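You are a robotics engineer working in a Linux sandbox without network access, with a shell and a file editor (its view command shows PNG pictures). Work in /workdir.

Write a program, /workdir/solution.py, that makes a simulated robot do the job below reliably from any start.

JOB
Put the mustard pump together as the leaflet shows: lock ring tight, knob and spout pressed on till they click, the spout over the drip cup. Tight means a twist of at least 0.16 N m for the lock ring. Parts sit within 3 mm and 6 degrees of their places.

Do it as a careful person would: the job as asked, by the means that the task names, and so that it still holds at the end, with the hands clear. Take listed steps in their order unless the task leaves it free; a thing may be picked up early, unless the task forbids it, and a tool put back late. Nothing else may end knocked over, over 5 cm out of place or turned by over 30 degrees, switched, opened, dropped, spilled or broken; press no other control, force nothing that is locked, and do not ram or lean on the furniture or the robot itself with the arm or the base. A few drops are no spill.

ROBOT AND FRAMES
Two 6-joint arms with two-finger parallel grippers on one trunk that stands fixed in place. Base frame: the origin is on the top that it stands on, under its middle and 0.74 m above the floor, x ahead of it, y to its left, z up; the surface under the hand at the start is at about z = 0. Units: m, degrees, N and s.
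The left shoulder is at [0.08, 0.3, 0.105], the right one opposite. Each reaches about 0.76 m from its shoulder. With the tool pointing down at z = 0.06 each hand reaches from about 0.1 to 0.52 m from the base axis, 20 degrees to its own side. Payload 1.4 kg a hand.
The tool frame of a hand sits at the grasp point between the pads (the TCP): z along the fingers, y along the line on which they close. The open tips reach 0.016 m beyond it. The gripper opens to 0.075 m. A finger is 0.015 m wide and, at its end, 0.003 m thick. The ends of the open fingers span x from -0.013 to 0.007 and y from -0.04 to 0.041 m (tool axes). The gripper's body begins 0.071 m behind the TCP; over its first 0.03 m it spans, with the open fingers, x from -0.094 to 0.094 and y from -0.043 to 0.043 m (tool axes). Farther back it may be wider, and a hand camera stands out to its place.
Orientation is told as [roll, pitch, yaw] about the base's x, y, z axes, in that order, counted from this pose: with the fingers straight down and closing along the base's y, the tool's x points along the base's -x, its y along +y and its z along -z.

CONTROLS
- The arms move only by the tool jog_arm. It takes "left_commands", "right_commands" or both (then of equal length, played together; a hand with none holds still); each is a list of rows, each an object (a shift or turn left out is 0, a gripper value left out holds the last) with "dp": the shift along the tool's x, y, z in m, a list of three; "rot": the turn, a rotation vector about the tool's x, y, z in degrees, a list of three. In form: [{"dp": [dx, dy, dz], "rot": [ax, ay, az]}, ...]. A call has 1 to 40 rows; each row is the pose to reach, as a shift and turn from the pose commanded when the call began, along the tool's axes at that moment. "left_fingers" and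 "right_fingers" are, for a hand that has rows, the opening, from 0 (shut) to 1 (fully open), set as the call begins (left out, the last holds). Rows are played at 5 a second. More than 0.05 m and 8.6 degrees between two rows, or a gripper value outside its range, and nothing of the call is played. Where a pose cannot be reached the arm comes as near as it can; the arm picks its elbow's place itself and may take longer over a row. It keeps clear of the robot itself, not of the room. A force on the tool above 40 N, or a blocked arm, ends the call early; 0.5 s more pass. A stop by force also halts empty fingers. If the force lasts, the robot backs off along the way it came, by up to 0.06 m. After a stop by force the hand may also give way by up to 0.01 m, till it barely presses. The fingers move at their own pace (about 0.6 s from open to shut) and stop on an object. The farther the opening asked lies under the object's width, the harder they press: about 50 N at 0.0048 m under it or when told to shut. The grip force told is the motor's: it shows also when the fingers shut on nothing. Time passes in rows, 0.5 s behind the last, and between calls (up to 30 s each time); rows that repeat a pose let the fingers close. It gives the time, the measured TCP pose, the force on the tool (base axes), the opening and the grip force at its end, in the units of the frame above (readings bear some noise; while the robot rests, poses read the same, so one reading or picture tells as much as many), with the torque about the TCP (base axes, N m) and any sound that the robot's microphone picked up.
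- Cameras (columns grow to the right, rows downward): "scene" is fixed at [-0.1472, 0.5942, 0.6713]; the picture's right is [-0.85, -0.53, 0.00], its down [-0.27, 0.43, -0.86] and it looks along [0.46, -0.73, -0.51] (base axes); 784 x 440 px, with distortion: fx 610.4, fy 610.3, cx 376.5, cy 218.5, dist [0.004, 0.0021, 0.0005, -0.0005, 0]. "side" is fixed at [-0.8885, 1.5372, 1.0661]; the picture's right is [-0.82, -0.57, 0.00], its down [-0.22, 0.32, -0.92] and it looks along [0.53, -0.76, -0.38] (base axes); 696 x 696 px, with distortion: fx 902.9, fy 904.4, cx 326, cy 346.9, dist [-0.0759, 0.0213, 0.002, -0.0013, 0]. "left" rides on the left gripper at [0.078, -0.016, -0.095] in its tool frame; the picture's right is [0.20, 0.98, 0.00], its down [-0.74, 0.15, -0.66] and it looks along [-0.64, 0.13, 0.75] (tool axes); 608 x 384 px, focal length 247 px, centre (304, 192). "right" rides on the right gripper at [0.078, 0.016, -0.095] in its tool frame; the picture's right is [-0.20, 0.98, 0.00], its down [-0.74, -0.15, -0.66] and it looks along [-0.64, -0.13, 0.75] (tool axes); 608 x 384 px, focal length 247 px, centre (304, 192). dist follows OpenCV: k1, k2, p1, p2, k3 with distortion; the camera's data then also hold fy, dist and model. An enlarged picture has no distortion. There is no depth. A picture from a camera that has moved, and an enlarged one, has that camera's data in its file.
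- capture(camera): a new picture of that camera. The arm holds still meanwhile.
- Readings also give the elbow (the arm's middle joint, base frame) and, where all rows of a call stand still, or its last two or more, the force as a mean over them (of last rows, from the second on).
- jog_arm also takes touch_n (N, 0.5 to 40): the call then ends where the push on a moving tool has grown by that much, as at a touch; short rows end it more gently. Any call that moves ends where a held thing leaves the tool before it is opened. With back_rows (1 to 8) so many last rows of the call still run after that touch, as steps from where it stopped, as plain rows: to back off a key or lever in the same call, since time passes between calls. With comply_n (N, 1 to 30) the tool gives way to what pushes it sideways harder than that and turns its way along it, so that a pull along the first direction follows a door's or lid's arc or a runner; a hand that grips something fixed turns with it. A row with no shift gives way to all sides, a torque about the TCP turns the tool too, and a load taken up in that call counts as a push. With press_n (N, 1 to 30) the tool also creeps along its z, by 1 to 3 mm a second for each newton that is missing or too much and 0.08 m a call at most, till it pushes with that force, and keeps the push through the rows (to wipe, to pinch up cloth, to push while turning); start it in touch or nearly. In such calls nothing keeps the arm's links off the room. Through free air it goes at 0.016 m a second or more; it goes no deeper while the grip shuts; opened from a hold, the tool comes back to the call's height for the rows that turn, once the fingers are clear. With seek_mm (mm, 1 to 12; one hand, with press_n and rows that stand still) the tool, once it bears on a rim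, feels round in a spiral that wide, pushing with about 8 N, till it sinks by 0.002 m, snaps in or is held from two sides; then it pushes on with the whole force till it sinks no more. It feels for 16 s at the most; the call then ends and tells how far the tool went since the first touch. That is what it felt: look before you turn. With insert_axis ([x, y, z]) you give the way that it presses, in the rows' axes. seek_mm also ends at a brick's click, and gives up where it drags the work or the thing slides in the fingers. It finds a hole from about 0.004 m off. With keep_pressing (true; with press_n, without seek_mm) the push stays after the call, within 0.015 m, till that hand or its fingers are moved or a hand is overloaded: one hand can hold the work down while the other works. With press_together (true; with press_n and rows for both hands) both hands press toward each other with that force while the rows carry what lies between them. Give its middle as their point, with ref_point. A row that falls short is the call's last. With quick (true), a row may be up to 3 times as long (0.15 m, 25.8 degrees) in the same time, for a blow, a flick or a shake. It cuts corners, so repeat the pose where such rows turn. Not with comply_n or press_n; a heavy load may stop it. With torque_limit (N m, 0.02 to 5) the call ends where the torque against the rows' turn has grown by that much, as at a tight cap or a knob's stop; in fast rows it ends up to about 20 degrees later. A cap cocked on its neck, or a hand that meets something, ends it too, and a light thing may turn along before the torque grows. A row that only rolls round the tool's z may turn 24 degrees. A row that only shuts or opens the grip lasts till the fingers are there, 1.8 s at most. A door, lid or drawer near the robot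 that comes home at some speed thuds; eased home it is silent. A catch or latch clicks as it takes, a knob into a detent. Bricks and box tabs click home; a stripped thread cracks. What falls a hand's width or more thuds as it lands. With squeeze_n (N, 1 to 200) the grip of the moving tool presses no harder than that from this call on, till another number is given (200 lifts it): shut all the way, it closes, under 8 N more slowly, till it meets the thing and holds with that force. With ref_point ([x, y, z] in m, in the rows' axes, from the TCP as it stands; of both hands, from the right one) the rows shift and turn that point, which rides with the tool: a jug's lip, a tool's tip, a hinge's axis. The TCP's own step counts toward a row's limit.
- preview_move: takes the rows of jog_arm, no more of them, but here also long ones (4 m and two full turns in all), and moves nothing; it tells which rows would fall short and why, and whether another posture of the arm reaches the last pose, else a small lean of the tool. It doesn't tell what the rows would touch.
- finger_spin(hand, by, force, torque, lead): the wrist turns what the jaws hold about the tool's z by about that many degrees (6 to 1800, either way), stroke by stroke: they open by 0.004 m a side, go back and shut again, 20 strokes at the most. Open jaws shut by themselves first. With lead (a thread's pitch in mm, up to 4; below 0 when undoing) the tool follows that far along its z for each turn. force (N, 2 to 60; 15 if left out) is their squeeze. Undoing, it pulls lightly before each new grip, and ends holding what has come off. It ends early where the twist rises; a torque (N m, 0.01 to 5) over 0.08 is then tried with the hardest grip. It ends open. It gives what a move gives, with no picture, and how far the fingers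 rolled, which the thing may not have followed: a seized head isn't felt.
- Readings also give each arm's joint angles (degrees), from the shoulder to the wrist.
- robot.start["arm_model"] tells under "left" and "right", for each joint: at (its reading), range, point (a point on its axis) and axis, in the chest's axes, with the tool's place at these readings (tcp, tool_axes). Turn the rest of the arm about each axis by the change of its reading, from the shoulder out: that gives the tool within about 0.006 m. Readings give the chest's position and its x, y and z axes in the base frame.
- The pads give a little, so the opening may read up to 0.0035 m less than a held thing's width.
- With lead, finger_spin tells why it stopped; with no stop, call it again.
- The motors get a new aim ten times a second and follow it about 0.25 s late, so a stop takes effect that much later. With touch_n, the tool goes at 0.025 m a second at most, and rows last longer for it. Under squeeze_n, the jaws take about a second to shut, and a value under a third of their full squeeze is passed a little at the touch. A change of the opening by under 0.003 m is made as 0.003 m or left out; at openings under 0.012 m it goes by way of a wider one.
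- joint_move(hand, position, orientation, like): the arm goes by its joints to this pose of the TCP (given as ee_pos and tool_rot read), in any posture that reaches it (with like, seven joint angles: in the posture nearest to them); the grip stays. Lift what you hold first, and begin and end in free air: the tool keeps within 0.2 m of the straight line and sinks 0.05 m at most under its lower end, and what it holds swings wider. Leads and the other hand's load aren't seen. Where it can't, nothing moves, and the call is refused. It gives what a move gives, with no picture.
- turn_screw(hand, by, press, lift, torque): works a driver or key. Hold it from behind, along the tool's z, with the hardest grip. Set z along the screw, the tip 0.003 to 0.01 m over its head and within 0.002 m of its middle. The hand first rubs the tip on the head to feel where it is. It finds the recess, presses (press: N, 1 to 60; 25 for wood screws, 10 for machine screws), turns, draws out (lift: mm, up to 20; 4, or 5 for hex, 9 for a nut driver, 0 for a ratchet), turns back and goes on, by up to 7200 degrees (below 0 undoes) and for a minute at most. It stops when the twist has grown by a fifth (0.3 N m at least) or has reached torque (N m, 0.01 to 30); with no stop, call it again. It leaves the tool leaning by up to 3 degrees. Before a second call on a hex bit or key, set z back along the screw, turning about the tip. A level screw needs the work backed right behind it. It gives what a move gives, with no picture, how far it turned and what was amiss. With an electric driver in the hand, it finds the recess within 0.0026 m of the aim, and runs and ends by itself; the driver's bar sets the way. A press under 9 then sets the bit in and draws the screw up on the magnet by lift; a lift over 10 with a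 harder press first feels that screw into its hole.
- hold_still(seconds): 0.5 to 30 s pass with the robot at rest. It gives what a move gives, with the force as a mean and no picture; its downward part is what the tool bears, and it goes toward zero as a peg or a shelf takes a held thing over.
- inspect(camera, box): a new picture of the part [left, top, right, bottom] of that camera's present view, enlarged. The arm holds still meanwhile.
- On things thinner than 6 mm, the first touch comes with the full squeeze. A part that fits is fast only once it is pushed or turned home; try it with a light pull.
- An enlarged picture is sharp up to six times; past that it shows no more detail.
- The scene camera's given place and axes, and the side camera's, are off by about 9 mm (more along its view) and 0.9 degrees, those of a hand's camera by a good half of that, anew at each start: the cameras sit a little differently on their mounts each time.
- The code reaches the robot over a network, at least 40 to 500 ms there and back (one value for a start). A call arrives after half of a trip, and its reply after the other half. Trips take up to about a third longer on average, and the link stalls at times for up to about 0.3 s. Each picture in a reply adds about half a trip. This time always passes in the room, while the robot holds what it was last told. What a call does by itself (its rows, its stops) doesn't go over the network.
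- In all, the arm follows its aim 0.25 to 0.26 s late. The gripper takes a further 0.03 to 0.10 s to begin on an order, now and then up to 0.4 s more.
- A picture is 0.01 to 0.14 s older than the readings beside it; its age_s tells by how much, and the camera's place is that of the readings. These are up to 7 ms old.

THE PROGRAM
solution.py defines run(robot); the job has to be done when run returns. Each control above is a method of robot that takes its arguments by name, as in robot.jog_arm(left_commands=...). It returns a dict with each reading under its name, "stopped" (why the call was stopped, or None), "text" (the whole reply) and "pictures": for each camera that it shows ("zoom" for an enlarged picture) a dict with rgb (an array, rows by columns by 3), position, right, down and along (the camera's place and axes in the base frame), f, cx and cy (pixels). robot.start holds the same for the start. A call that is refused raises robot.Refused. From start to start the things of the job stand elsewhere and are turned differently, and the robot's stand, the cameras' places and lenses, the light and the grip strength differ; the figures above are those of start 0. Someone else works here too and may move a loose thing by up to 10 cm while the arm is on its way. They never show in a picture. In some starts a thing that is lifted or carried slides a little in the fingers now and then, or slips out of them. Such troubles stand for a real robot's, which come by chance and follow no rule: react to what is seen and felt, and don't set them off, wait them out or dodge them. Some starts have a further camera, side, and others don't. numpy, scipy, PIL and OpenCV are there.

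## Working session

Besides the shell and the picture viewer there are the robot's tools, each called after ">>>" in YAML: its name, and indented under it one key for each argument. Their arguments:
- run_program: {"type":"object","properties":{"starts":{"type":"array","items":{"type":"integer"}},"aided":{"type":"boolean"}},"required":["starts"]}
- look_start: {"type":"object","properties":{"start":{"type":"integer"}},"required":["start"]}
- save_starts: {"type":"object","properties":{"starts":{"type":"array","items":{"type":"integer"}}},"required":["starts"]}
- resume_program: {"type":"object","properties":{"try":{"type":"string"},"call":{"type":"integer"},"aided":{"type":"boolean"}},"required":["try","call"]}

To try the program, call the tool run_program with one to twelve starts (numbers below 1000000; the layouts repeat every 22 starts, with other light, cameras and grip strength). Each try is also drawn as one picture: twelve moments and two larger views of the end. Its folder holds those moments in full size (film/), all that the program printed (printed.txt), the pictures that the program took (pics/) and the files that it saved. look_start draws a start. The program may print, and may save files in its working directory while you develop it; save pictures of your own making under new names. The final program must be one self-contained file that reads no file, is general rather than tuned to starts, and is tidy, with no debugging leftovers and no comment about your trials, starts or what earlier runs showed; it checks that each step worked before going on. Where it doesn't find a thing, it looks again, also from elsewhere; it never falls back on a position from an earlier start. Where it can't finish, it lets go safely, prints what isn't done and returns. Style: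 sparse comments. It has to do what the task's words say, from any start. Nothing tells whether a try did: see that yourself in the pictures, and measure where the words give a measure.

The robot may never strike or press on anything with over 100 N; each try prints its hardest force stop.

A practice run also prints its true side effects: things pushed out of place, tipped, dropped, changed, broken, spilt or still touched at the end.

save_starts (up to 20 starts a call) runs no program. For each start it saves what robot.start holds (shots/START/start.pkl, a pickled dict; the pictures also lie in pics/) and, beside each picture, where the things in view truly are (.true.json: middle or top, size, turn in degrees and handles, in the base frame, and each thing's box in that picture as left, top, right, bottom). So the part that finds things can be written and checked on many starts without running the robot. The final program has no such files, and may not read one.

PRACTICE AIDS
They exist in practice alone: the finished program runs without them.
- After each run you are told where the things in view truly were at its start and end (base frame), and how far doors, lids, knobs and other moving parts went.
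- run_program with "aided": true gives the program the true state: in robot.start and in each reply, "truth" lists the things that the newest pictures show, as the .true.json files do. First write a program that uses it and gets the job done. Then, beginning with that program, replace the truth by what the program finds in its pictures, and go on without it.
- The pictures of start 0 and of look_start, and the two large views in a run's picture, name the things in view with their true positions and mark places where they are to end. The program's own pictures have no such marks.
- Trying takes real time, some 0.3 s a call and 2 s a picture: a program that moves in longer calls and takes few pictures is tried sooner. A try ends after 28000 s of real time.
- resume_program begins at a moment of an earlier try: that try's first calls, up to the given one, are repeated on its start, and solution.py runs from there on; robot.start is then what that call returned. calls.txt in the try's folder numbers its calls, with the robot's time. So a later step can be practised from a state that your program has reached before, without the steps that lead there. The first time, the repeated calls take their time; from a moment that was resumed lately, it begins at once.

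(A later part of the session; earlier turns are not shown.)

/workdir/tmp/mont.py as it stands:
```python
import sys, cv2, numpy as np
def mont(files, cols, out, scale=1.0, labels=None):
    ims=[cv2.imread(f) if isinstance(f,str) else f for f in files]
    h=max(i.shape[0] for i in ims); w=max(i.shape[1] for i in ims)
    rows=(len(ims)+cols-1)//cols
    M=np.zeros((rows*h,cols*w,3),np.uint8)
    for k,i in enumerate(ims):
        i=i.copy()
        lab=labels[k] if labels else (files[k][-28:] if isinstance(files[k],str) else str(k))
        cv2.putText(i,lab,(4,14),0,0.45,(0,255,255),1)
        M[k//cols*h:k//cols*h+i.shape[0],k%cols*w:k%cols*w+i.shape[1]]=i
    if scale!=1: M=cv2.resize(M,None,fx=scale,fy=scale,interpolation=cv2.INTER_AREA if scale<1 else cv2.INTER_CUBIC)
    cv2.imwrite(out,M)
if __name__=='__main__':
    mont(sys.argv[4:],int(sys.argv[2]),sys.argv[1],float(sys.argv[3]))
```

```bash
cd /workdir; cat src/h_room.py src/j_plan.py
```

```text
# ---------------------------------------------------------------- the room

def grid(xs, ys, z):
    return np.array([(x, y, z) for x in xs for y in ys], float)


WORKTOP = grid(np.linspace(-0.27, 0.18, 12), np.linspace(-0.42, 0.42, 22), 0.03)
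LANDMARKS = np.vstack([grid((-0.15, 0.15), np.linspace(-0.3, 0.3, 7), 0.02), grid((-0.07, 0, 0.07), (-0.06, 0, 0.06), 0.15),
                       grid((-0.15, -0.07, 0.08), (-0.07, 0.07), 0.03)])


def correlation(marks, values):
    """Of each row of marks with the values."""
    share = marks.mean(1)
    return marks @ (values - values.mean()) / len(values) / np.sqrt(share * (1 - share) * values.var() + 1e-5)


def doubt_of(part, T, mm, deg, axes=np.eye(4), pivot=None):
    """A covariance for a part at T, less the turns that leave a round part as it is."""
    cov, A = spread(mm, deg, inv(axes) @ T, part.shape.centre if pivot is None else pivot), np.eye(6)
    for k in () if part in (LID, SPRING, SPOUT) else (3, 4, 5) if part is BALL else (5,):
        A[:, k] = np.r_[np.cross(np.eye(3)[k - 3], part.shape.centre), 0, 0, 0]
    return A @ cov @ A.T + 1e-10 * np.eye(6)


class Room:
    """The robot, what it knows of its surroundings, and its ways of looking."""

    def __init__(self, robot):
        self.robot, self.belief, self.rng = robot, Belief(), np.random.default_rng(1)
        self.arms, self.mounts, self.lenses, self.greys, self.clutter = [], {}, {}, {}, []
        self.heard, self.wary = "", True
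        self.read(robot.start)
        self.arms = [Arm(self, hand) for hand in SIDE]
        for arm in self.arms:
            pic = self.lenses[arm.camera] = Picture(robot.start["pictures"][arm.hand])
            self.mounts[arm.camera] = inv(read_tool(robot.start, arm.hand)) @ pic.T
            self.belief.put(arm.camera, arm.hand, pic.T, spread((3.5, 3.5, 5.5), 0.35))
        pic = self.lenses["scene"] = Picture(robot.start["pictures"]["scene"])
        self.belief.put("scene", None, pic.T, spread((6, 6, 12), 0.6))
        self.belief.put("board", None, shift([0.35, -0.05, 0]), spread((50, 150, 0.3), (0.03, 0.03, 1.5)))
        self.belief.put("well", "board", shift([0.35, -0.05, 0.012]), spread((2, 2, 0.1), (0.03, 0.03, 1)))

    def read(self, reply):
        for hand in SIDE:
            self.belief.set_joints(hand, inverse(hand, read_tool(reply, hand))[0])
        for arm in self.arms:
            arm.gap = reply[arm.hand + "_finger_gap"]
        self.heard += str(reply.get("heard", ""))
        return reply

    def pose(self, name):
        return self.belief.pose(name)

    def shape(self, name):
        return {"board": BOARD, "well": WELL}.get(name) or name.shape

    def hang(self, part, parent, T, mm, deg, axes=np.eye(4)):
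        """Sets where a part is and on what, with the doubt along the given axes."""
        self.belief.put(part, parent, T, doubt_of(part, T, mm, deg, axes))

    def loosen(self, part, mm, deg, axes=np.eye(4)):
        self.belief.renew(part, doubt_of(part, self.pose(part), mm, deg, axes), 1.0)

    def loosen_well(self, mm=2.0, deg=1.5):
        self.belief.renew("well", spread((mm, mm, 0), (0, 0, deg)), 1.0)

    def solids(self, *without):
        """The board, the well and the parts whose places are known."""
        return [(self.shape(name), self.pose(name)) for name in ["board", "well"] + PARTS
                if name in self.belief and name not in without]

    def things(self, *without):
        """Everything that an arm has to keep clear of."""
        behind = [(shape, self.pose("board")) for shape in (LEAFLET, WALL)]
        return FIXTURES + behind + self.solids(*without) + self.clutter + [(UNSEARCHED, np.eye(4))] * self.wary

    def screens(self, *without):
        return self.solids(*without) + FIXTURES[1:]

    def picture(self, camera, points=None):
        """A new picture, enlarged round the points if there are any."""
        name, lens = camera.split()[0], self.lenses[camera]
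        if points is None:
            data = self.robot.capture(camera=name)["pictures"][name]
        else:
            lens.T = self.pose(camera)
            u = lens.project(points)[0].clip(0, lens.size)
            half = np.minimum(np.maximum(np.ptp(u, axis=0) / lens.size, 1 / 6).max(), 1) * lens.size / 2
            middle = ((u.min(0) + u.max(0)) / 2).clip(half, lens.size - half)
            box = np.r_[middle - half, middle + half].round().astype(int).tolist()
            data = self.robot.inspect(camera=name, box=box)["pictures"]["zoom"]
        pic = Picture(data)
        pic.camera = camera
        for arm in self.arms:
            if arm.camera == camera:
                self.belief.set_joints(name, inverse(name, pic.told @ inv(self.mounts[camera]))[0])
                pic.blockers = self.blockers(arm, arm.gap)
        pic.T, pic.grey = self.pose(camera), self.greys.get(camera, pic.grey)
        pic.blockers += [(s, inv(pic.T) @ T) for arm in self.arms if arm.camera != camera for s, T in arm.solids()]
        return pic

    def blockers(self, arm, gap):
        B = inv(arm.carried(arm.camera))
        return [(FINGERS[side], B @ shift([0, side * gap / 2, 0])) for side in (1, -1)] + [(PALM, B)]

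    def observe(self, pic, name, least=0.45, searches=1, without=(), hint=None):
        """Fits a thing in a picture and, if it is really seen there, takes that in. Gives the fit.

        hint is a rough pose of the thing before the camera, from which to search."""
        pic.T = self.pose(pic.camera)
        cov, start = self.belief.doubt(pic.camera, name), None
        if hint is not None:
            start = pic.T @ hint, np.linalg.inv(np.linalg.inv(cov) + np.linalg.inv(spread(10, 2, pivot=inv(hint)[:3, 3] / 2)))
        fit = fit_pose(self.shape(name), self.pose(name), [pic], cov, self.screens(name, *without), start, searches,
                       (0.3 + 0.5 * (name == "board")) * MM)
        fit.good = fit.score > least and fit.count > 20
        if fit.good:
            self.belief.absorb(pic.camera, name, inv(pic.T) @ fit.T, 0.25 * fit.info)
            pic.T = self.pose(pic.camera)
        return fit

    def sight_fingers(self, arm):
        """Finds how the camera sits on the hand, from the open fingers."""
        pic = self.picture(arm.camera, apply(arm.tool(), np.array([[0, 0.06, -0.03], [0, -0.06, -0.03], [0, 0, 0.04]])))
        pic.blockers = []
        fit = fit_pose(OPEN_FINGERS, arm.tool(), [pic], self.belief.doubt(arm.camera, arm.hand))
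        if fit.score > 0.6:
            self.belief.absorb(arm.camera, arm.hand, inv(pic.T) @ fit.T, fit.info)
        return fit.score > 0.6

    def spot_board(self, pic):
        """The board's rough pose before a camera: where it and the jar cover the picture's blue and yellow."""
        u = self.rng.uniform(0, 1, (2500, 2)) * pic.size
        u = u[pic.sees(pic.ground(u, 0.05))]
        F, rays = pic.colour(pic.rgb_at(u, 1)), pic.rays(u).astype(np.float32)
        blue, yellow = ramp(F[:, 2] - F[:, 1], 0, 0.55), likeness(F, "yellow")
        T0, root = inv(pic.T) @ self.pose("board"), np.linalg.cholesky(self.belief.doubt(pic.camera, "board"))
        best, tried, scores = np.zeros(6), np.zeros((0, 6)), np.zeros(0)
        scatter = 1.3 * np.eye(6)
        for count in (900, 400, 300, 300, 200, 200):
            z = best + self.rng.normal(size=(count, 6)) @ scatter.T
            B = inv(T0 @ twist(z @ root.T)).astype(np.float32)
            eye, d = B[:, :3, 3:], B[:, :3, :3] @ rays.T + 1e-9
            lo, hi = ((np.float32(corner)[:, None] * MM - eye) / d for corner in ((-65, -55, 24), (65, 55, 142)))
            jar = np.minimum(lo, hi).max(1) < np.maximum(lo, hi).min(1)
            X = np.abs(eye[:, :2] + d[:, :2] * (0.012 - eye[:, 2:]) / np.minimum(d[:, 2:], -1e-3))
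            board = (X[:, 0] < 0.15) & (X[:, 1] < 0.3) & ~jar
            score = correlation(board, blue) + 0.5 * correlation(jar, yellow) - 0.003 * (z * z).sum(1)
            tried, scores = np.vstack([tried, z]), np.r_[scores, score]
            top = tried[np.argsort(-scores)[:20]]
            best, scatter = top[:5].mean(0), 1.2 * np.linalg.cholesky(np.cov(top.T) + 1e-6 * np.eye(6))
        return T0 @ twist(root @ best)

    def balance(self, pic, board):
        """Sets a picture's grey from the board's colour."""
        X = apply(board, grid(np.linspace(-0.14, 0.14, 15), np.linspace(-0.29, 0.29, 30), 0.012))
        X = X[pic.sees(X, [(WELL, board @ shift([0, 0, 0.012]))])]
        if len(X) > 40:
            pic.grey = pic.grey + np.median(pic.colour(pic.rgb_at(pic.project(X)[0])), axis=0) - BOARD_COLOUR

    def register(self, pic):
        """Sets a picture right by the well and the board. Tells whether either was seen."""
        pic.T = self.pose(pic.camera)
        unsure = np.trace(self.belief.doubt("board", pic.camera)[3:, 3:]) > (1.2 * DEG) ** 2 or not self.greys
        board = self.spot_board(pic) if unsure else inv(pic.T) @ self.pose("board")
        self.balance(pic, pic.T @ board)
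        seen = False
        for name in ("well", "board", "well"):
            hint = board @ inv(self.pose("board")) @ self.pose(name) if unsure and not seen else None
            seen |= self.observe(pic, name, 0.5 if unsure else 0.42, 2, hint=hint).good
        if seen:
            self.balance(pic, self.pose("board"))
            self.greys[pic.camera] = pic.grey
        return seen

    def high_views(self, arm, cells, count=250):
        """Random postures well above the table: joint angles, and how well each shows each cell."""
        q = self.rng.uniform(np.array([-70, -40, 45, 35, 45, -112]) * DEG, np.array([80, 45, 125, 84, 135, 112]) * DEG,
                             (40 * count, 6))
        C = arm.tool(q) @ arm.carried(arm.camera)
        Y = apply(inv(C), cells[:: len(cells) // 20 + 1])
        ahead = ((np.abs(Y[..., 0]) < Y[..., 2]) & (np.abs(Y[..., 1] / Y[..., 2] + 0.35) < 0.4)).mean(1)
        low = moved(arm.tool(q), hand_balls(arm.hand, OPENING, False))
        height = (low[..., 2] - low[..., 3]).min(1)
        keep = np.flatnonzero((ahead > 0.3) & (height > 0.19) & (height < 0.32))[:2 * count]
        keep = keep[arm.room_left(q[keep], self.things() + [arm.other.cloud()], OPENING) > 0.035][:count]
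        lens, worth = self.lenses[arm.camera], []
        lens.blockers = self.blockers(arm, OPENING)
        for lens.T in C[keep]:
            ray = lens.T[:3, 3] - cells
            worth.append(lens.sees(cells, self.solids("board")) * (unit(ray)[:, 2] * 0.35 / length(ray).clip(0.3)) ** 2)
        return q[keep], C[keep, :3, 3], np.array(worth)

    def survey(self, arm, cells, count, pics):
        """Takes pictures from above that add the most to what the pictures so far show of the cells."""
        q, eyes, worth = self.high_views(arm, cells)
        if not len(q):
            return
        rays = unit(eyes[:, None] - cells)
        for _ in range(count):
            known = np.zeros(worth.shape)
            for pic in pics:
                alike = ramp((rays * unit(pic.T[:3, 3] - cells)).sum(-1), 0.5, 1)
                known += pic.sees(cells, self.solids("board")) * (0.3 + alike)
            gain = (worth * np.exp(-known)).sum(1)
            k = (gain * (1 - 0.05 * np.abs(q - arm.q).max(1))).argmax()
            worth[np.abs(q - q[k]).max(1) < 20 * DEG] = 0
            try:
                arm.travel(q[k], OPENING)
            except NoWay:
                continue
            pic = self.picture(arm.camera)
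            if self.register(pic):
                pics.append(pic)
            else:
                self.belief.renew(arm.hand, np.diag(JOINT_OFFSETS ** 2) / 4, 1.0)

    def post(self, arm, points, avoid=(), beside=(), without=(), height=(10, 60)):
        """Brings an arm to where its camera sees the points well, and across the views from beside."""
        middle, n, rng = points.mean(0), 5000, self.rng
        rays = (turn(EZ, rng.uniform(-np.pi, np.pi, n)) @ turn(EY, np.pi / 2 + rng.uniform(*height, n) * DEG)
                @ turn(EZ, rng.uniform(-np.pi, np.pi, n)))
        C = shift(middle) @ rays @ shift(-np.outer(rng.uniform(0.2, 0.33, n), EZ)) @ turn(EX, -15 * DEG)
        q, margin = arm.solve(C @ inv(arm.carried(arm.camera)))
        q = np.vstack([arm.q, q[margin > 5 * DEG][:500]])
        q = q[arm.room_left(q, self.things() + [arm.other.cloud(), *avoid], OPENING) > 0.028][:150]
        lens, screens, worth = self.lenses[arm.camera], self.screens(*without) + arm.other.solids() + list(avoid), []
        lens.blockers = self.blockers(arm, OPENING)
        for lens.T in arm.tool(q) @ arm.carried(arm.camera):
            ray = lens.T[:3, 3] - middle
            across = [length(np.cross(unit(ray[:2]).tolist() + [0], unit((eye - middle) * [1, 1, 0]))) for eye in beside]
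            worth.append(lens.sees(points, screens).mean() * (0.5 + 0.5 * min(across, default=1)) - 0.5 * length(ray))
        for k in np.argsort(0.06 * np.abs(q - arm.q).max(1) - worth - 0.06 * (q == arm.q).all(1))[:3]:
            try:
                return arm.travel(q[k], OPENING)
            except NoWay:
                pass

    def around(self, name, T=None, margin=0.012):
        """The corners of a box round a thing."""
        shape = self.shape(name)
        lo, hi = shape.lo - margin, shape.hi + margin
        corners = np.vstack([grid((lo[0], hi[0]), (lo[1], hi[1]), z) for z in (lo[2], hi[2])])
        return apply(self.pose(name) if T is None else T, corners)

    def calibrate(self):
        """Raises the arms, finds the board and takes the first pictures of it."""
        for arm in self.arms:
            up = arm.solve(raised(arm.tool(), 0.07))[0].clip(LIMITS[0], LIMITS[1] - 3 * DEG)
            arm.follow(arm.rows([up, np.r_[up[0], RAISED[1:]], np.r_[REST[0], RAISED[1:]], REST]), fingers=OPENING)
        scene = self.overview()
        pics = [scene] * self.register(scene)
        for arm in self.arms:
            self.sight_fingers(arm)
            self.survey(arm, apply(self.pose("board"), LANDMARKS), 1, pics)
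            self.survey(arm, apply(self.pose("board"), WORKTOP), 4, pics)
            self.sight_fingers(arm)
            arm.park()
        return pics

    def overview(self):
        return self.picture("scene", apply(self.pose("scene"), np.array([[-1, -1, 0.1], [1, 1, 0.1]])))


# ---------------------------------------------------------------- choosing grips

SPINS = turn(EZ, np.arange(0, 360, 10) * DEG)
TILTS = turn(EY, np.arange(-180, 180, 7.5) * DEG)
APPROACH = 0.05


def open_gap(hold):
    return min(hold.width + 0.016, OPENING)


def loose_gap(hold):
    return min(hold.width + 0.011, OPENING)


@cache
def grips(part, hold):
    """The tool's poses in the part's frame, by kind and spin, and what each costs."""
    kinds = np.vstack([TILTS @ DOWN @ shift(-pad) for pad in hold.pads])
    G = hold.frame @ SPINS @ kinds[:, None]
    tried = (G[:, :1] if part.round else G).reshape(-1, 4, 4)
    itself, rough = [(part.shape, np.eye(4))], hand_balls("left", open_gap(hold), False)
    free = clearance(itself, moved(tried, hand_balls("left", hold.width + 4 * MM)), 0.001) > 0
    for back in (0.015, 0.03, APPROACH):
        free[free] = clearance(itself, moved(drawn_back(tried[free], back), hand_balls("left", open_gap(hold))), 0.003) > 0.002
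    price = hold.price + 0.4 * (np.arange(len(kinds)) // len(TILTS))
    cost = np.where(free.reshape(len(kinds), -1), price[:, None], np.inf) * np.ones(len(SPINS))
    useful = np.isfinite(cost).any(1)
    return G[useful], cost[useful]


def effort(arm, ways, gap, things, least=0.0, nearest=1):
    """The cost of each row of tool poses: infinite unless all can be taken. Only the nearest ones may be tight."""
    cost = np.full(len(ways), np.inf)
    q, margin = arm.solve(ways)
    ok, room = np.flatnonzero(margin.min(1) > 3 * DEG), np.full(len(ways), np.inf)
    for k in range(ways.shape[1]):
        if len(ok):
            left = arm.room_left(q[ok, k], things, gap, fine=True) - (k >= nearest) * 0.0015
            room[ok] = np.minimum(room[ok], left)
            ok = ok[left > least]
    cost[ok] = (2 * ramp(margin[ok].min(1), 12 * DEG, 3 * DEG) + 1.5 * ramp(room[ok], 0.007, 0)
                + 0.8 * np.abs(q[ok, 0, 4] - np.pi / 2) + 0.3 * np.abs(q[ok, 0, 5]) + ramp(q[ok, 0, 0], 25 * DEG, 75 * DEG))
    return cost


class Planner:
    def __init__(self, room):
        self.room = room

    def goal(self, part):
        """Where a part belongs, going by the thing that takes it."""
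        seat = self.room.pose("well") @ part.seat
        if part.base == "well":
            return seat
        mouth = part.seat[None, :3, 3] + part.entry * EZ
        offset = apply(self.room.pose(part.base) @ inv(part.base.seat), mouth) - apply(self.room.pose("well"), mouth)
        return shift(offset[0]) @ seat

    def placing(self, arm, part, hold, G):
        """The cost of setting the part in with each grip, and the height at which to let go."""
        tools, things = self.goal(part) @ G, self.room.things(part)
        cost, drops = np.full(len(G), np.inf), np.zeros(len(G))
        for drop in part.drops:
            k = np.flatnonzero(np.isinf(cost))
            low = raised(tools[k], drop)
            ways = np.stack([low, drawn_back(low, APPROACH / 2), drawn_back(low, APPROACH),
                             raised(tools[k], max(part.entry, drop) + 0.015)], 1)
            cost[k], drops[k] = effort(arm, ways, loose_gap(hold), things, 0.001) + 30 * (drop - part.drops[0]), drop
            k = k[np.isfinite(cost[k])]
            cost[k[clearance(things, moved(raised(tools[k], drop), finger_balls(hold.width)), 0.002) < 0.001]] = np.inf
        return cost + 1.5 * np.arccos(-tools[:, 2, 2].clip(-1, 1)), drops

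    def placing_costs(self, arm, part, hold):
        G, price = grips(part, hold)
        cost, ok = np.full(price.shape, np.inf), np.isfinite(price)
        cost[ok] = self.placing(arm, part, hold, G[ok])[0]
        return cost.min(1, keepdims=True) * np.ones(len(SPINS)) if part.round else cost

    def stroke(self, part):
        """The arm, the first grip and the angle of the longest clockwise turn round a seated part."""
        hold, best = part.holds[0], (0,)
        G, price = grips(part, hold)
        tools = self.goal(part) @ G.reshape(-1, 4, 4)
        ways = np.stack([tools, raised(tools, part.drops[0]), drawn_back(tools, APPROACH / 2)], 1)
        for arm in self.room.arms:
            cost = effort(arm, ways, loose_gap(hold), self.room.things(part), 0.002).reshape(price.shape) + price
            for count in range(4, 18):
                runs = np.mean([np.roll(cost, k, 1) for k in range(count + 1)], axis=0)
                if count - 2 * runs.min() + 99 > best[0]:
                    best = count - 2 * runs.min() + 99, arm, G.reshape(-1, 4, 4)[runs.argmin()], count * 10 * DEG
        if not best[0]:
            raise Failed("no room to turn the " + part.name)
        return best[1:]

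    def picking(self, arm, part, hold, G):
        tools = self.room.pose(part) @ G
        ways = np.stack([tools, drawn_back(tools, APPROACH / 2), drawn_back(tools, APPROACH), raised(tools, 0.035)], 1)
        return effort(arm, ways, open_gap(hold), self.room.things(part), -0.0005)

    def picking_costs(self, arm, part, hold):
        G, price = grips(part, hold)
        cost, ok = price.copy(), np.isfinite(price)
        cost[ok] += self.picking(arm, part, hold, G[ok])
        return cost

    def first_grip(self, part):
        """The arm, hold and grip with which to pick a part up."""
        options = []
        for arm in self.room.arms:
            for hold in part.holds:
                cost = self.picking_costs(arm, part, hold)
                if np.isfinite(cost).any():
                    cost = cost + self.placing_costs(arm, part, hold)
                    options.append((cost.min(), arm, hold, grips(part, hold)[0].reshape(-1, 4, 4)[cost.argmin()]))
        best = min(options, key=lambda option: option[0], default=(np.inf,))
        if np.isinf(best[0]):
            raise Failed("no grip for the " + part.name)
        return best
```

```bash
cd /workdir; cat src/k_job.py dev/lib.py dev/replay.py; cat tmp/lg.sh; cat solution.py
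```

```text
# ---------------------------------------------------------------- the job

class Job:
    def __init__(self, robot):
        self.room = Room(robot)
        self.plan, self.seated = Planner(self.room), []

    def gauge(self, cameras, part, bases=(), points=None):
        """Measures a part, and what it is to meet, with each camera. Gives in how many it was seen."""
        room = self.room
        pics = [room.picture(camera, room.around(part) if points is None else points) for camera in cameras]
        for pic in pics:
            for name in bases:
                room.observe(pic, name)
        for arm in room.arms:
            if arm.held is part:
                self.catch_slip(arm, pics)
        return sum(room.observe(pic, part).good for pic in pics)

    def catch_slip(self, arm, pics):
        """Looks whether the held part has slid or turned between the pads."""
        room, part = self.room, arm.held
        for pic in pics:
            pic.T = room.pose(pic.camera)
        T, screens = room.pose(part), room.screens(part)
        fit = lambda T, mm, deg: fit_pose(part.shape, T, pics, doubt_of(
            part, T, (mm, 0.7, mm), (0.7, deg, 0.7), arm.tool(), arm.hold.frame[:3, 3]), screens, slack=0.7 * MM)
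        down = -T[:3, 2] if part is SPRING else -EZ
        same = fit(T, 1, 1)
        slid = max((fit(shift(k * PITCH * down) @ T, 3, 5) for k in range(-1, 4)), key=Fit.merit)
        if slid.merit() > same.merit() + 0.04:
            room.hang(part, arm.hand, slid.T, (2, 0.5, 2), (0.7, 2, 0.7), arm.tool())
        else:
            room.loosen(part, (0.4, 0.1, 0.4), (0.1, 0.5, 0.1), arm.tool())

    def grasp(self, arm, part, hold, G):
        room = self.room
        arm.travel(arm.solve(drawn_back(room.pose(part) @ G, APPROACH))[0], open_gap(hold))
        room.register(room.picture(arm.camera))
        room.loosen(part, (2, 2, 0.3), (0.5, 0.5, 2))
        if not self.gauge([arm.camera], part):
            raise Failed("the %s is not where it was" % part.name)
        self.gauge(["scene"], part)
        arm.settle(drawn_back(room.pose(part) @ G, 0.025), tries=1)
        self.gauge([arm.camera], part)
        for _ in range(3):
            arm.settle(room.pose(part) @ G, step=0.005, tries=2)
            self.gauge([arm.camera], part)
            if length((arm.tool() - room.pose(part) @ G)[:3, 3]) < (1.3 if part is BALL else 2) * MM:
                break
        arm.grip(0, part.squeeze)
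        if not -4 * MM < arm.gap - hold.width < 1.5 * MM:
            raise Failed("the grip missed the " + part.name)
        H = arm.carried(part)
        centre, axis = (H @ hold.frame)[:3, 3], (H @ hold.frame)[:3, 2]
        H = shift(-centre[1] * EY) @ about(centre, swing(axis, unit(axis * [1, 0, 1]))) @ H
        room.hang(part, arm.hand, arm.tool() @ H, (1.5, 0.5, 1.5), (1, 2, 1), arm.tool())
        arm.held, arm.hold = part, hold

    def pick(self, part):
        cost, arm, hold, G = self.plan.first_grip(part)
        self.grasp(arm, part, hold, G)
        arm.glide(raised(arm.tool(), 0.045), 0.004)
        self.gauge([arm.camera], part)
        return arm

    def bases(self, part):
        return ["well"] + [base for base in (LID, BARREL, PLUNGER) if base in self.seated]

    def site(self, part, top):
        """The corners of a box round where a part goes in."""
        goal = self.plan.goal(part)
        mouth = goal[:3, 3] + part.entry * EZ
        return np.vstack([self.room.around(part, raised(goal, top)), mouth + grid((-0.04, 0.04), (-0.04, 0.04), -0.035)])

    def misfit(self, part, T):
        """How far a part is from T sideways, at its worst corner, and how far above it."""
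        d = self.room.around(part, margin=0) - self.room.around(part, T, 0)
        return (length(d[:, :2]) * np.repeat([1, 0.5], 4)).max(), d[:, 2].mean()

    def place(self, arm, part):
        room, watcher = self.room, arm.other
        spins = SPINS if part.round else SPINS[:1]
        cost, drops = self.plan.placing(arm, part, arm.hold, spins @ inv(arm.carried(part)))
        if np.isinf(cost.min()):
            raise Failed("the %s can't be set in as it is held" % part.name)
        spin, drop = spins[cost.argmin()], drops[cost.argmin()]
        hover = max(part.entry, drop) + 0.006
        goal = lambda: self.plan.goal(part) @ spin
        tool = lambda height: raised(goal(), height) @ inv(arm.carried(part))
        arm.travel(arm.solve(tool(hover + 0.02))[0])
        sweep = [arm.cloud(arm.solve(T)[0]) for T in (tool(drop), drawn_back(tool(drop), APPROACH))]
        room.post(watcher, self.site(part, hover), sweep, [room.pose(arm.camera)[:3, 3]], PARTS)
        cameras = [arm.camera, watcher.camera, "scene"]
        for attempt in range(3):
            room.loosen_well(0.5 + attempt, 0.5 + attempt)
            self.gauge(cameras, part, self.bases(part), self.site(part, hover + 0.02))
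            for _ in range(4):
                arm.settle(tool(hover), 0.7 * MM, point=arm.carried(part)[:3, 3])
                self.gauge(cameras[:2], part, self.bases(part), self.site(part, hover))
                if self.misfit(part, goal())[0] < 1 * MM:
                    break
            if self.lower(arm, part, goal, tool, drop):
                return cameras
            arm.glide(tool(hover + 0.005), 0.004)
        raise Failed("the %s does not go in" % part.name)

    def lower(self, arm, part, goal, tool, end):
        """Lowers a part in stages, feeling round where it catches. Tells whether it got down to end."""
        height = lambda: self.misfit(part, goal())[1]
        beyond = 0.004 * (end == 0)
        level = height()
        while level > end:
            level = level - 0.016 if level - end > 0.02 else end
            arm.glide(tool(level - beyond * (level == end)), 0.002)
            if height() > level + 0.003 and not (end and height() < end + 0.006):
                a = np.linspace(0, 5 * np.pi, 30)
                r = np.interp(a, [0, 4 * np.pi, 5 * np.pi], [0.001, 0.004, 0])
                T = shift(np.c_[r * np.cos(a), r * np.sin(a), 0 * a]) @ tool(max(level, height() - 0.01) - beyond)
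                arm.follow(arm.solve(T)[0])
                if height() > max(level, (T[-1] - tool(0))[2, 3]) + 0.003:
                    return False
        return True

    def release(self, arm):
        part, room = arm.held, self.room
        T = room.pose(part)
        arm.play([arm.q])
        arm.grip(loose_gap(arm.hold))
        arm.held = None
        room.hang(part, "well", T, 1.5, 1.5)
        arm.glide(drawn_back(arm.tool(), APPROACH), 0.007)

    def screw(self, part):
        """Turns a part down stroke by stroke till it bears the twist."""
        room, hold = self.room, part.holds[0]
        arm, G, angle = self.plan.stroke(part)
        upright = lambda: raised(self.plan.goal(part), self.misfit(part, self.plan.goal(part))[1])
        arc = lambda a, b, step: np.linspace(a, b, int(abs(b - a) / (step * DEG)) + 2)[1:]
        sweep = lambda a, b: arm.follow(arm.solve(upright() @ turn(EZ, arc(a, b, 6)) @ G)[0])
        at, tight = -angle / 2, False
        arm.other.park()
        arm.travel(arm.solve(drawn_back(upright() @ turn(EZ, at) @ G, APPROACH))[0], loose_gap(hold))
        self.recheck(part, [arm.camera, "scene"], 1.5)
        arm.glide(upright() @ turn(EZ, at) @ G, 0.005)
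        for _ in range(int(5 * 2 * np.pi / angle)):
            sweep(at, 0)
            self.recheck(part, [arm.camera], 0.5)
            arm.settle(upright() @ G, 1.5 * MM, tries=2)
            arm.grip(0, 18)
            start, axis, angles = arm.tool(), upright()[:3, 3], arc(0, -angle, 4)
            way = raised(about(axis, turn(EZ, angles)) @ start, angles / (2 * np.pi) * THREAD - 1 * MM)
            try:
                arm.follow(arm.solve(way)[0], torque_limit=0.22)
            except Stopped:
                tight = self.bears_twist(arm, axis)
            at = wrap(heading(arm.tool() @ inv(start)) + angle / 2) - angle / 2
            arm.play([arm.q])
            arm.grip(loose_gap(hold))
            room.hang(part, "well", raised(upright(), max(at / (2 * np.pi) * THREAD, self.plan.goal(part)[2, 3] - axis[2])), 0.5, 0.3)
            if tight:
                break
        sweep(at, -angle / 2)
        arm.glide(drawn_back(arm.tool(), APPROACH), 0.007)
        if not tight:
            raise Failed("the %s does not get tight" % part.name)
        return [arm.camera, "scene"]

    def bears_twist(self, arm, axis):
        start = arm.tool()
        return any(arm.glide(about(axis, turn(EZ, -angle * DEG)) @ start)[arm.hand + "_torque"][2] > 0.38
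                   for angle in (3, 4, 5, 6.5, 8))

    def recheck(self, part, cameras, doubt):
        """Measures a part on the pump anew. Gives in how many pictures it was seen."""
        self.room.loosen_well(doubt, doubt)
        self.room.loosen(part, (0.5 * doubt, 0.5 * doubt, 2 * doubt), doubt)
        return self.gauge(cameras, part, self.bases(part), self.site(part, 0.01))

    def fit(self, part):
        arm = self.pick(part)
        cameras = self.place(arm, part)
        self.release(arm)
        T, goal = self.room.pose(part), self.plan.goal(part)
        self.room.hang(part, "well", raised(T, goal[2, 3] - T[2, 3]), (1, 1, 3), (1.5, 1.5, 1))
        self.room.loosen_well()
        self.gauge(cameras, part, self.bases(part), self.site(part, 0))
        self.seated.append(part)
import os; os.environ.setdefault("OPENBLAS_NUM_THREADS","1")
import glob,sys,pickle,json,os,time
sys.path.insert(0,'/workdir/tmp')
from mont import mont
for _f in sorted(glob.glob('/workdir/src/*.py')): exec(compile(open(_f).read(),_f,'exec'))
np.set_printoptions(precision=2,suppress=True,linewidth=170)
def draw(pic,items,things=(),gamma=.8,scale=1,crop=None,pad=25):
    im=(255*(pic.levels[0][...,::-1]/255)**gamma).astype(np.uint8).copy()
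    o=np.zeros(2); us=[outline_in(pic,s,T,things,700) for s,T in items]
    if crop:
        U=np.vstack([u[0] for u in us])
        if len(U)<3: return np.zeros((crop,crop,3),np.uint8)
        c=(U.min(0)+U.max(0))/2; h=(U.max(0)-U.min(0)).max()/2+pad; scale=crop/2/h; o=c-h
    size=(crop,crop) if crop else tuple((pic.size*scale).astype(int))
    im=cv2.warpAffine(im,np.array([[scale,0,-o[0]*scale],[0,scale,-o[1]*scale]]),size,flags=cv2.INTER_CUBIC)
    for u,n,st,J in us:
        for p,s in zip((u-o)*scale,st): cv2.circle(im,(int(round(p[0])),int(round(p[1]))),1 if scale>1.5 else 0,(0,255,0) if s>=0 else (255,0,255),-1)
    return im
def fmt(T): 
    return '[%6.1f %6.1f %6.1f] yaw %6.1f lean %4.1f'%(*(T[:3,3]*1e3),heading(T)/DEG,lean(T)/DEG)
TN={'drip cup':'drip cup','lid':'pump lid','barrel':'pump barrel','ball':'valve ball','plunger':'pump plunger','lock ring':'lock ring','knob':'pump knob','spout':'pump spout','spring':'pump spring'}
class Tap:
    """dev wrapper of the robot: logs calls, keeps the newest truth"""
    def __init__(s,robot):
        s.robot=robot; s.start=robot.start; s.truth={t['name']:t for t in robot.start.get('truth',[])}; s.n=0; s.clock=0; s.last=robot.start
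        s.obs=[]; s.Refused=robot.Refused; s.f=open('log.txt','w'); s.t0=time.process_time()
    def log(s,*a):
        if s.obs: o=s.obs; s.obs=[]; s.log(' obs',' | '.join(o))
        print('#%d t%.0f c%.0f'%(s.n,s.clock,time.process_time()-s.t0),*a,file=s.f,flush=True)
    def __getattr__(s,k):
        def call(**kw):
            r=getattr(s.robot,k)(**kw); s.n+=1
            for t in r.get('truth') or []: s.truth[t['name']]=t
            if 'clock' in r: s.clock=r['clock']; s.last=r
            if r.get('stopped'): s.log('STOPPED',r['stopped'])
            for key in r:
                if 'sound' in key or 'hear' in key: s.log('SOUND',key,r[key])
            return r
        return call
def instrument(tap,save=False):
    global fit_pose
    orig=Room.observe
    def observe(self,pic,name,*a,**k):
        T0=self.pose(name); fit=orig(self,pic,name,*a,**k); nm=getattr(name,'name',name); c=self.shape(name).centre
        d=(apply(fit.T,c[None])-apply(T0,c[None]))[0]*1e3
        if fit.count: tap.obs.append('%s:%s %.2f%s/%d %.1f'%(pic.camera[0],nm[-5:],fit.score,'' if fit.good else '!',fit.count,length(d)))
        if save and fit.count and (nm not in('well','board') or save>1): cv2.imwrite('o%03d_%s_%s.jpg'%(tap.n,pic.camera[0],nm.replace(' ','')),draw(pic,[(self.shape(name),self.pose(name))],self.screens(name,*k.get('without',())))[::(1 if pic.camera=='scene' else -1),::(1 if pic.camera=='scene' else -1)])
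        return fit
    Room.observe=observe
def slim(p): return dict(data=p.data,T=p.T,camera=p.camera,blockers=[('c',np.c_[s.c,s.r],B) if isinstance(s,Cloud) else ('s',[FINGERS[1],FINGERS[-1],PALM].index(s),B) for s,B in p.blockers],grey=p.grey)
def fat(d):
    p=Picture(d['data'],d['T'],[(Cloud(b[1]) if b[0]=='c' else (FINGERS[1],FINGERS[-1],PALM)[b[1]],b[2]) for b in d['blockers'] if isinstance(b,tuple)]); p.camera=d['camera']; p.grey=d['grey']; return p
import copyreg
def _part(n): return next(p for p in PARTS if p.name==n)
class _P(pickle.Pickler):
    def persistent_id(s,o):
        if isinstance(o,Part): return ('p',o.name)
        if isinstance(o,Hold): return next(('h',p.name,p.holds.index(o)) for p in PARTS if o in p.holds)
        if isinstance(o,Tap): return ('t',)
        if isinstance(o,Picture): return ('pic',slim(o) if hasattr(o,'camera') else dict(data=o.data,T=o.T,camera=None,blockers=[],grey=o.grey))
        if isinstance(o,(Job,Room,Arm,Belief,Planner)) : return None
def save(job,name):
    objs=dict(job=job.__dict__.copy(),room=job.room.__dict__.copy(),belief=job.room.belief.__dict__,arms=[a.__dict__.copy() for a in job.room.arms])
    for k in ('room','plan','finder'): objs['job'].pop(k,None)
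    for k in ('belief','arms','robot'): objs['room'].pop(k)
    for a in objs['arms']: a.pop('room')
    objs['n']=job.room.robot.n; objs['truth']=job.room.robot.truth
    _P(open(name+'.pkl','wb')).dump(objs); job.room.robot.log('SAVED',name)
def load(path,tap):
    class U(pickle.Unpickler):
        def persistent_load(s,i): return _part(i[1]) if i[0]=='p' else _part(i[1]).holds[i[2]] if i[0]=='h' else fat(i[1]) if i[0]=='pic' else tap
    o=U(open(path,'rb')).load(); job=Job.__new__(Job); room=Room.__new__(Room); b=Belief(); b.__dict__.update(o['belief'])
    room.heard=''; room.wary=False; room.__dict__.update(o['room'],belief=b,robot=tap,arms=[])
    for a in o['arms']: arm=Arm.__new__(Arm); arm.__dict__.update(dict(bend=np.zeros(6),lead=np.zeros(6),friction=FRICTION),**a); arm.room=room; room.arms.append(arm)
    job.__dict__.update(o['job'],room=room,plan=Planner(room))
    if 'Finder' in globals(): job.finder=Finder(room)
    if tap is not None: tap.n=o['n']; tap.truth=o['truth']
    return job
def wrapm(cls,name,before=None,after=None):
    orig=getattr(cls,name)
    def f(self,*a,**k):
        if before: before(self,*a,**k)
        r=orig(self,*a,**k)
        if after: after(self,r,*a,**k)
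        return r
    setattr(cls,name,f)
def trace(tap):
    L=tap.log
    wrapm(Arm,'settle',after=lambda s,r,T,*a,**k: L(' settle',s.hand[0],(s.tool()-T)[:3,3]*1e3))
    wrapm(Arm,'glide',after=lambda s,r,T,*a,**k: sys._getframe(2).f_code.co_name!='settle' and L(' glide',s.hand[0],'z %.1f'%(T[2,3]*1e3),(s.tool()-T)[:3,3]*1e3,'F',tap.last.get(s.hand+'_ft_force'),'T',tap.last.get(s.hand+'_torque')))
    wrapm(Arm,'travel',after=lambda s,r,q,*a,**k: L(' travel',s.hand[0],np.round(q/DEG).astype(int),(s.tool()-s.tool(q))[:3,3]*1e3))
    wrapm(Arm,'grip',after=lambda s,r,*a,**k: L(' grip',s.hand[0],'%.1f'%(s.gap*1e3),tap.last.get(s.hand+'_gripper_force')))
    wrapm(Room,'hang',before=lambda s,p,par,T,*a,**k: sys._getframe(2).f_code.co_name=='catch_slip' and L(' SLIP',(T-s.pose(p))[:3,3]*1e3))
    wrapm(Job,'misfit',after=lambda s,r,p,T: L(' misfit %.1f h %.1f'%(r[0]*1e3,r[1]*1e3),(s.room.pose(p)-T)[:2,3]*1e3))
    wrapm(Job,'fit',before=lambda s,p: L('=====',p.name),after=lambda s,r,p: L('DONE',p.name,'in well',fmt(inv(s.room.pose('well'))@s.room.pose(p)),'truth',[tap.truth[TN[p.name]].get(k) for k in('centre','yaw','tilt','foot_top_z')],[tap.truth['mustard well'][k] for k in('centre','yaw')]))
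def from_truth(job,tap,p):
    room=job.room; t=tap.truth[TN[p.name]]; off=room.pose('board')[:3,3]-np.r_[tap.truth['blue drying board']['centre'][:2],0]
    T=shift(np.array(t['centre'])+off)@turn(EZ,(t['yaw']+90)*DEG)@shift(-p.shape.centre); room.hang(p,'board',T,(2,2,.4),(.3,.3,2)); tap.log('TRUTH',p.name,t)
exec(open('/workdir/dev/lib.py').read())
import PIL.Image
def loadpic(p):
    j=json.load(open(p.replace('.png','.json'))); j['rgb']=np.array(PIL.Image.open(p).convert('RGB')); return j
class Fake:
    Refused=Exception
    def __init__(s,n): s.start=pickle.load(open(f'/workdir/shots/{n}/start.pkl','rb')); s.n=0; s.truth={}
    def capture(s,camera): return {'pictures':{camera:s.next}}
    def inspect(s,camera,box): return {'pictures':{'zoom':s.next}}
    def log(s,*a): pass
def replay(run,n,verbose=True):
    """re-registers the pictures of a survey run; gives job with .pics"""
    rb=Fake(n); job=Job(rb); room=job.room; fs=sorted(f for f in glob.glob(run+'/pics/*.png') if '/000_' not in f); job.pics=[]; out=[]
    rb.truth=load(run+'/s_survey.pkl',type('T',(),{})()).room.robot.truth
    park=np.r_[REST[0],RAISED[1:]] if '027' in run else REST
    for h in SIDE: room.belief.set_joints(h,park)
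    for arm in room.arms: arm.gap=OPENING
    for k,f in enumerate(fs):
        rb.next=loadpic(f)
        if k==0: pic=room.overview()
        elif 'zoom' in f:
            arm=room.arms[int(rb.next['position'][1]<0)] if k==1 or 'zoom' in fs[k-1] else arm
            room.picture(arm.camera); room.sight_fingers(arm)
            if k>1 and 'zoom' not in fs[k-1]: room.belief.set_joints(arm.hand,park)
            continue
        else: pic=room.picture(arm.camera)
        sc=[]; orig=room.observe
        room.observe=lambda *a,**k: (lambda f:(sc.append('%.2f'%f.score),f)[1])(orig(*a,**k))
        ok=room.register(pic); del room.observe
        out.append(pic.camera[0]+('' if ok else '!')+'/'.join(sc))
        if ok: job.pics.append(pic)
    if verbose: print(n,' '.join(out),(room.pose('board')[:2,3]-rb.truth['blue drying board']['centre'][:2])*1e3)
    return job
if __name__=='__main__':
    for n in [0,1,3,4,6,9,10,11,13,14]:
        job=replay(f'/workdir/runs/027_start{n}',n); save(job,f'/workdir/dev/sv{n}')
#!/bin/bash
# lg.sh RUN [from-pattern] : compact log
f=$(ls -d /workdir/runs/$1*|tail -1)/log.txt
awk -v p="${2:-=====}" 'index($0,p){f=1} f' $f | sed 's/  */ /g; s/\[ /[/g; s/ \]/]/g; s/ score / /; s/ moved / /; s/ deg$//' | cut -d' ' -f1,4- | cut -c1-${W:-220}
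exec(open('/workdir/dev/lib.py').read())
def run(robot):
    tap=Tap(robot); instrument(tap,False); trace(tap); job=Job(tap); room=job.room
    try:
        job.pics=room.calibrate(); save(job,'s_survey'); tap.log('pics',len(job.pics))
    except Failed as e: print('FAILED',e); tap.log('FAILED',e)
```

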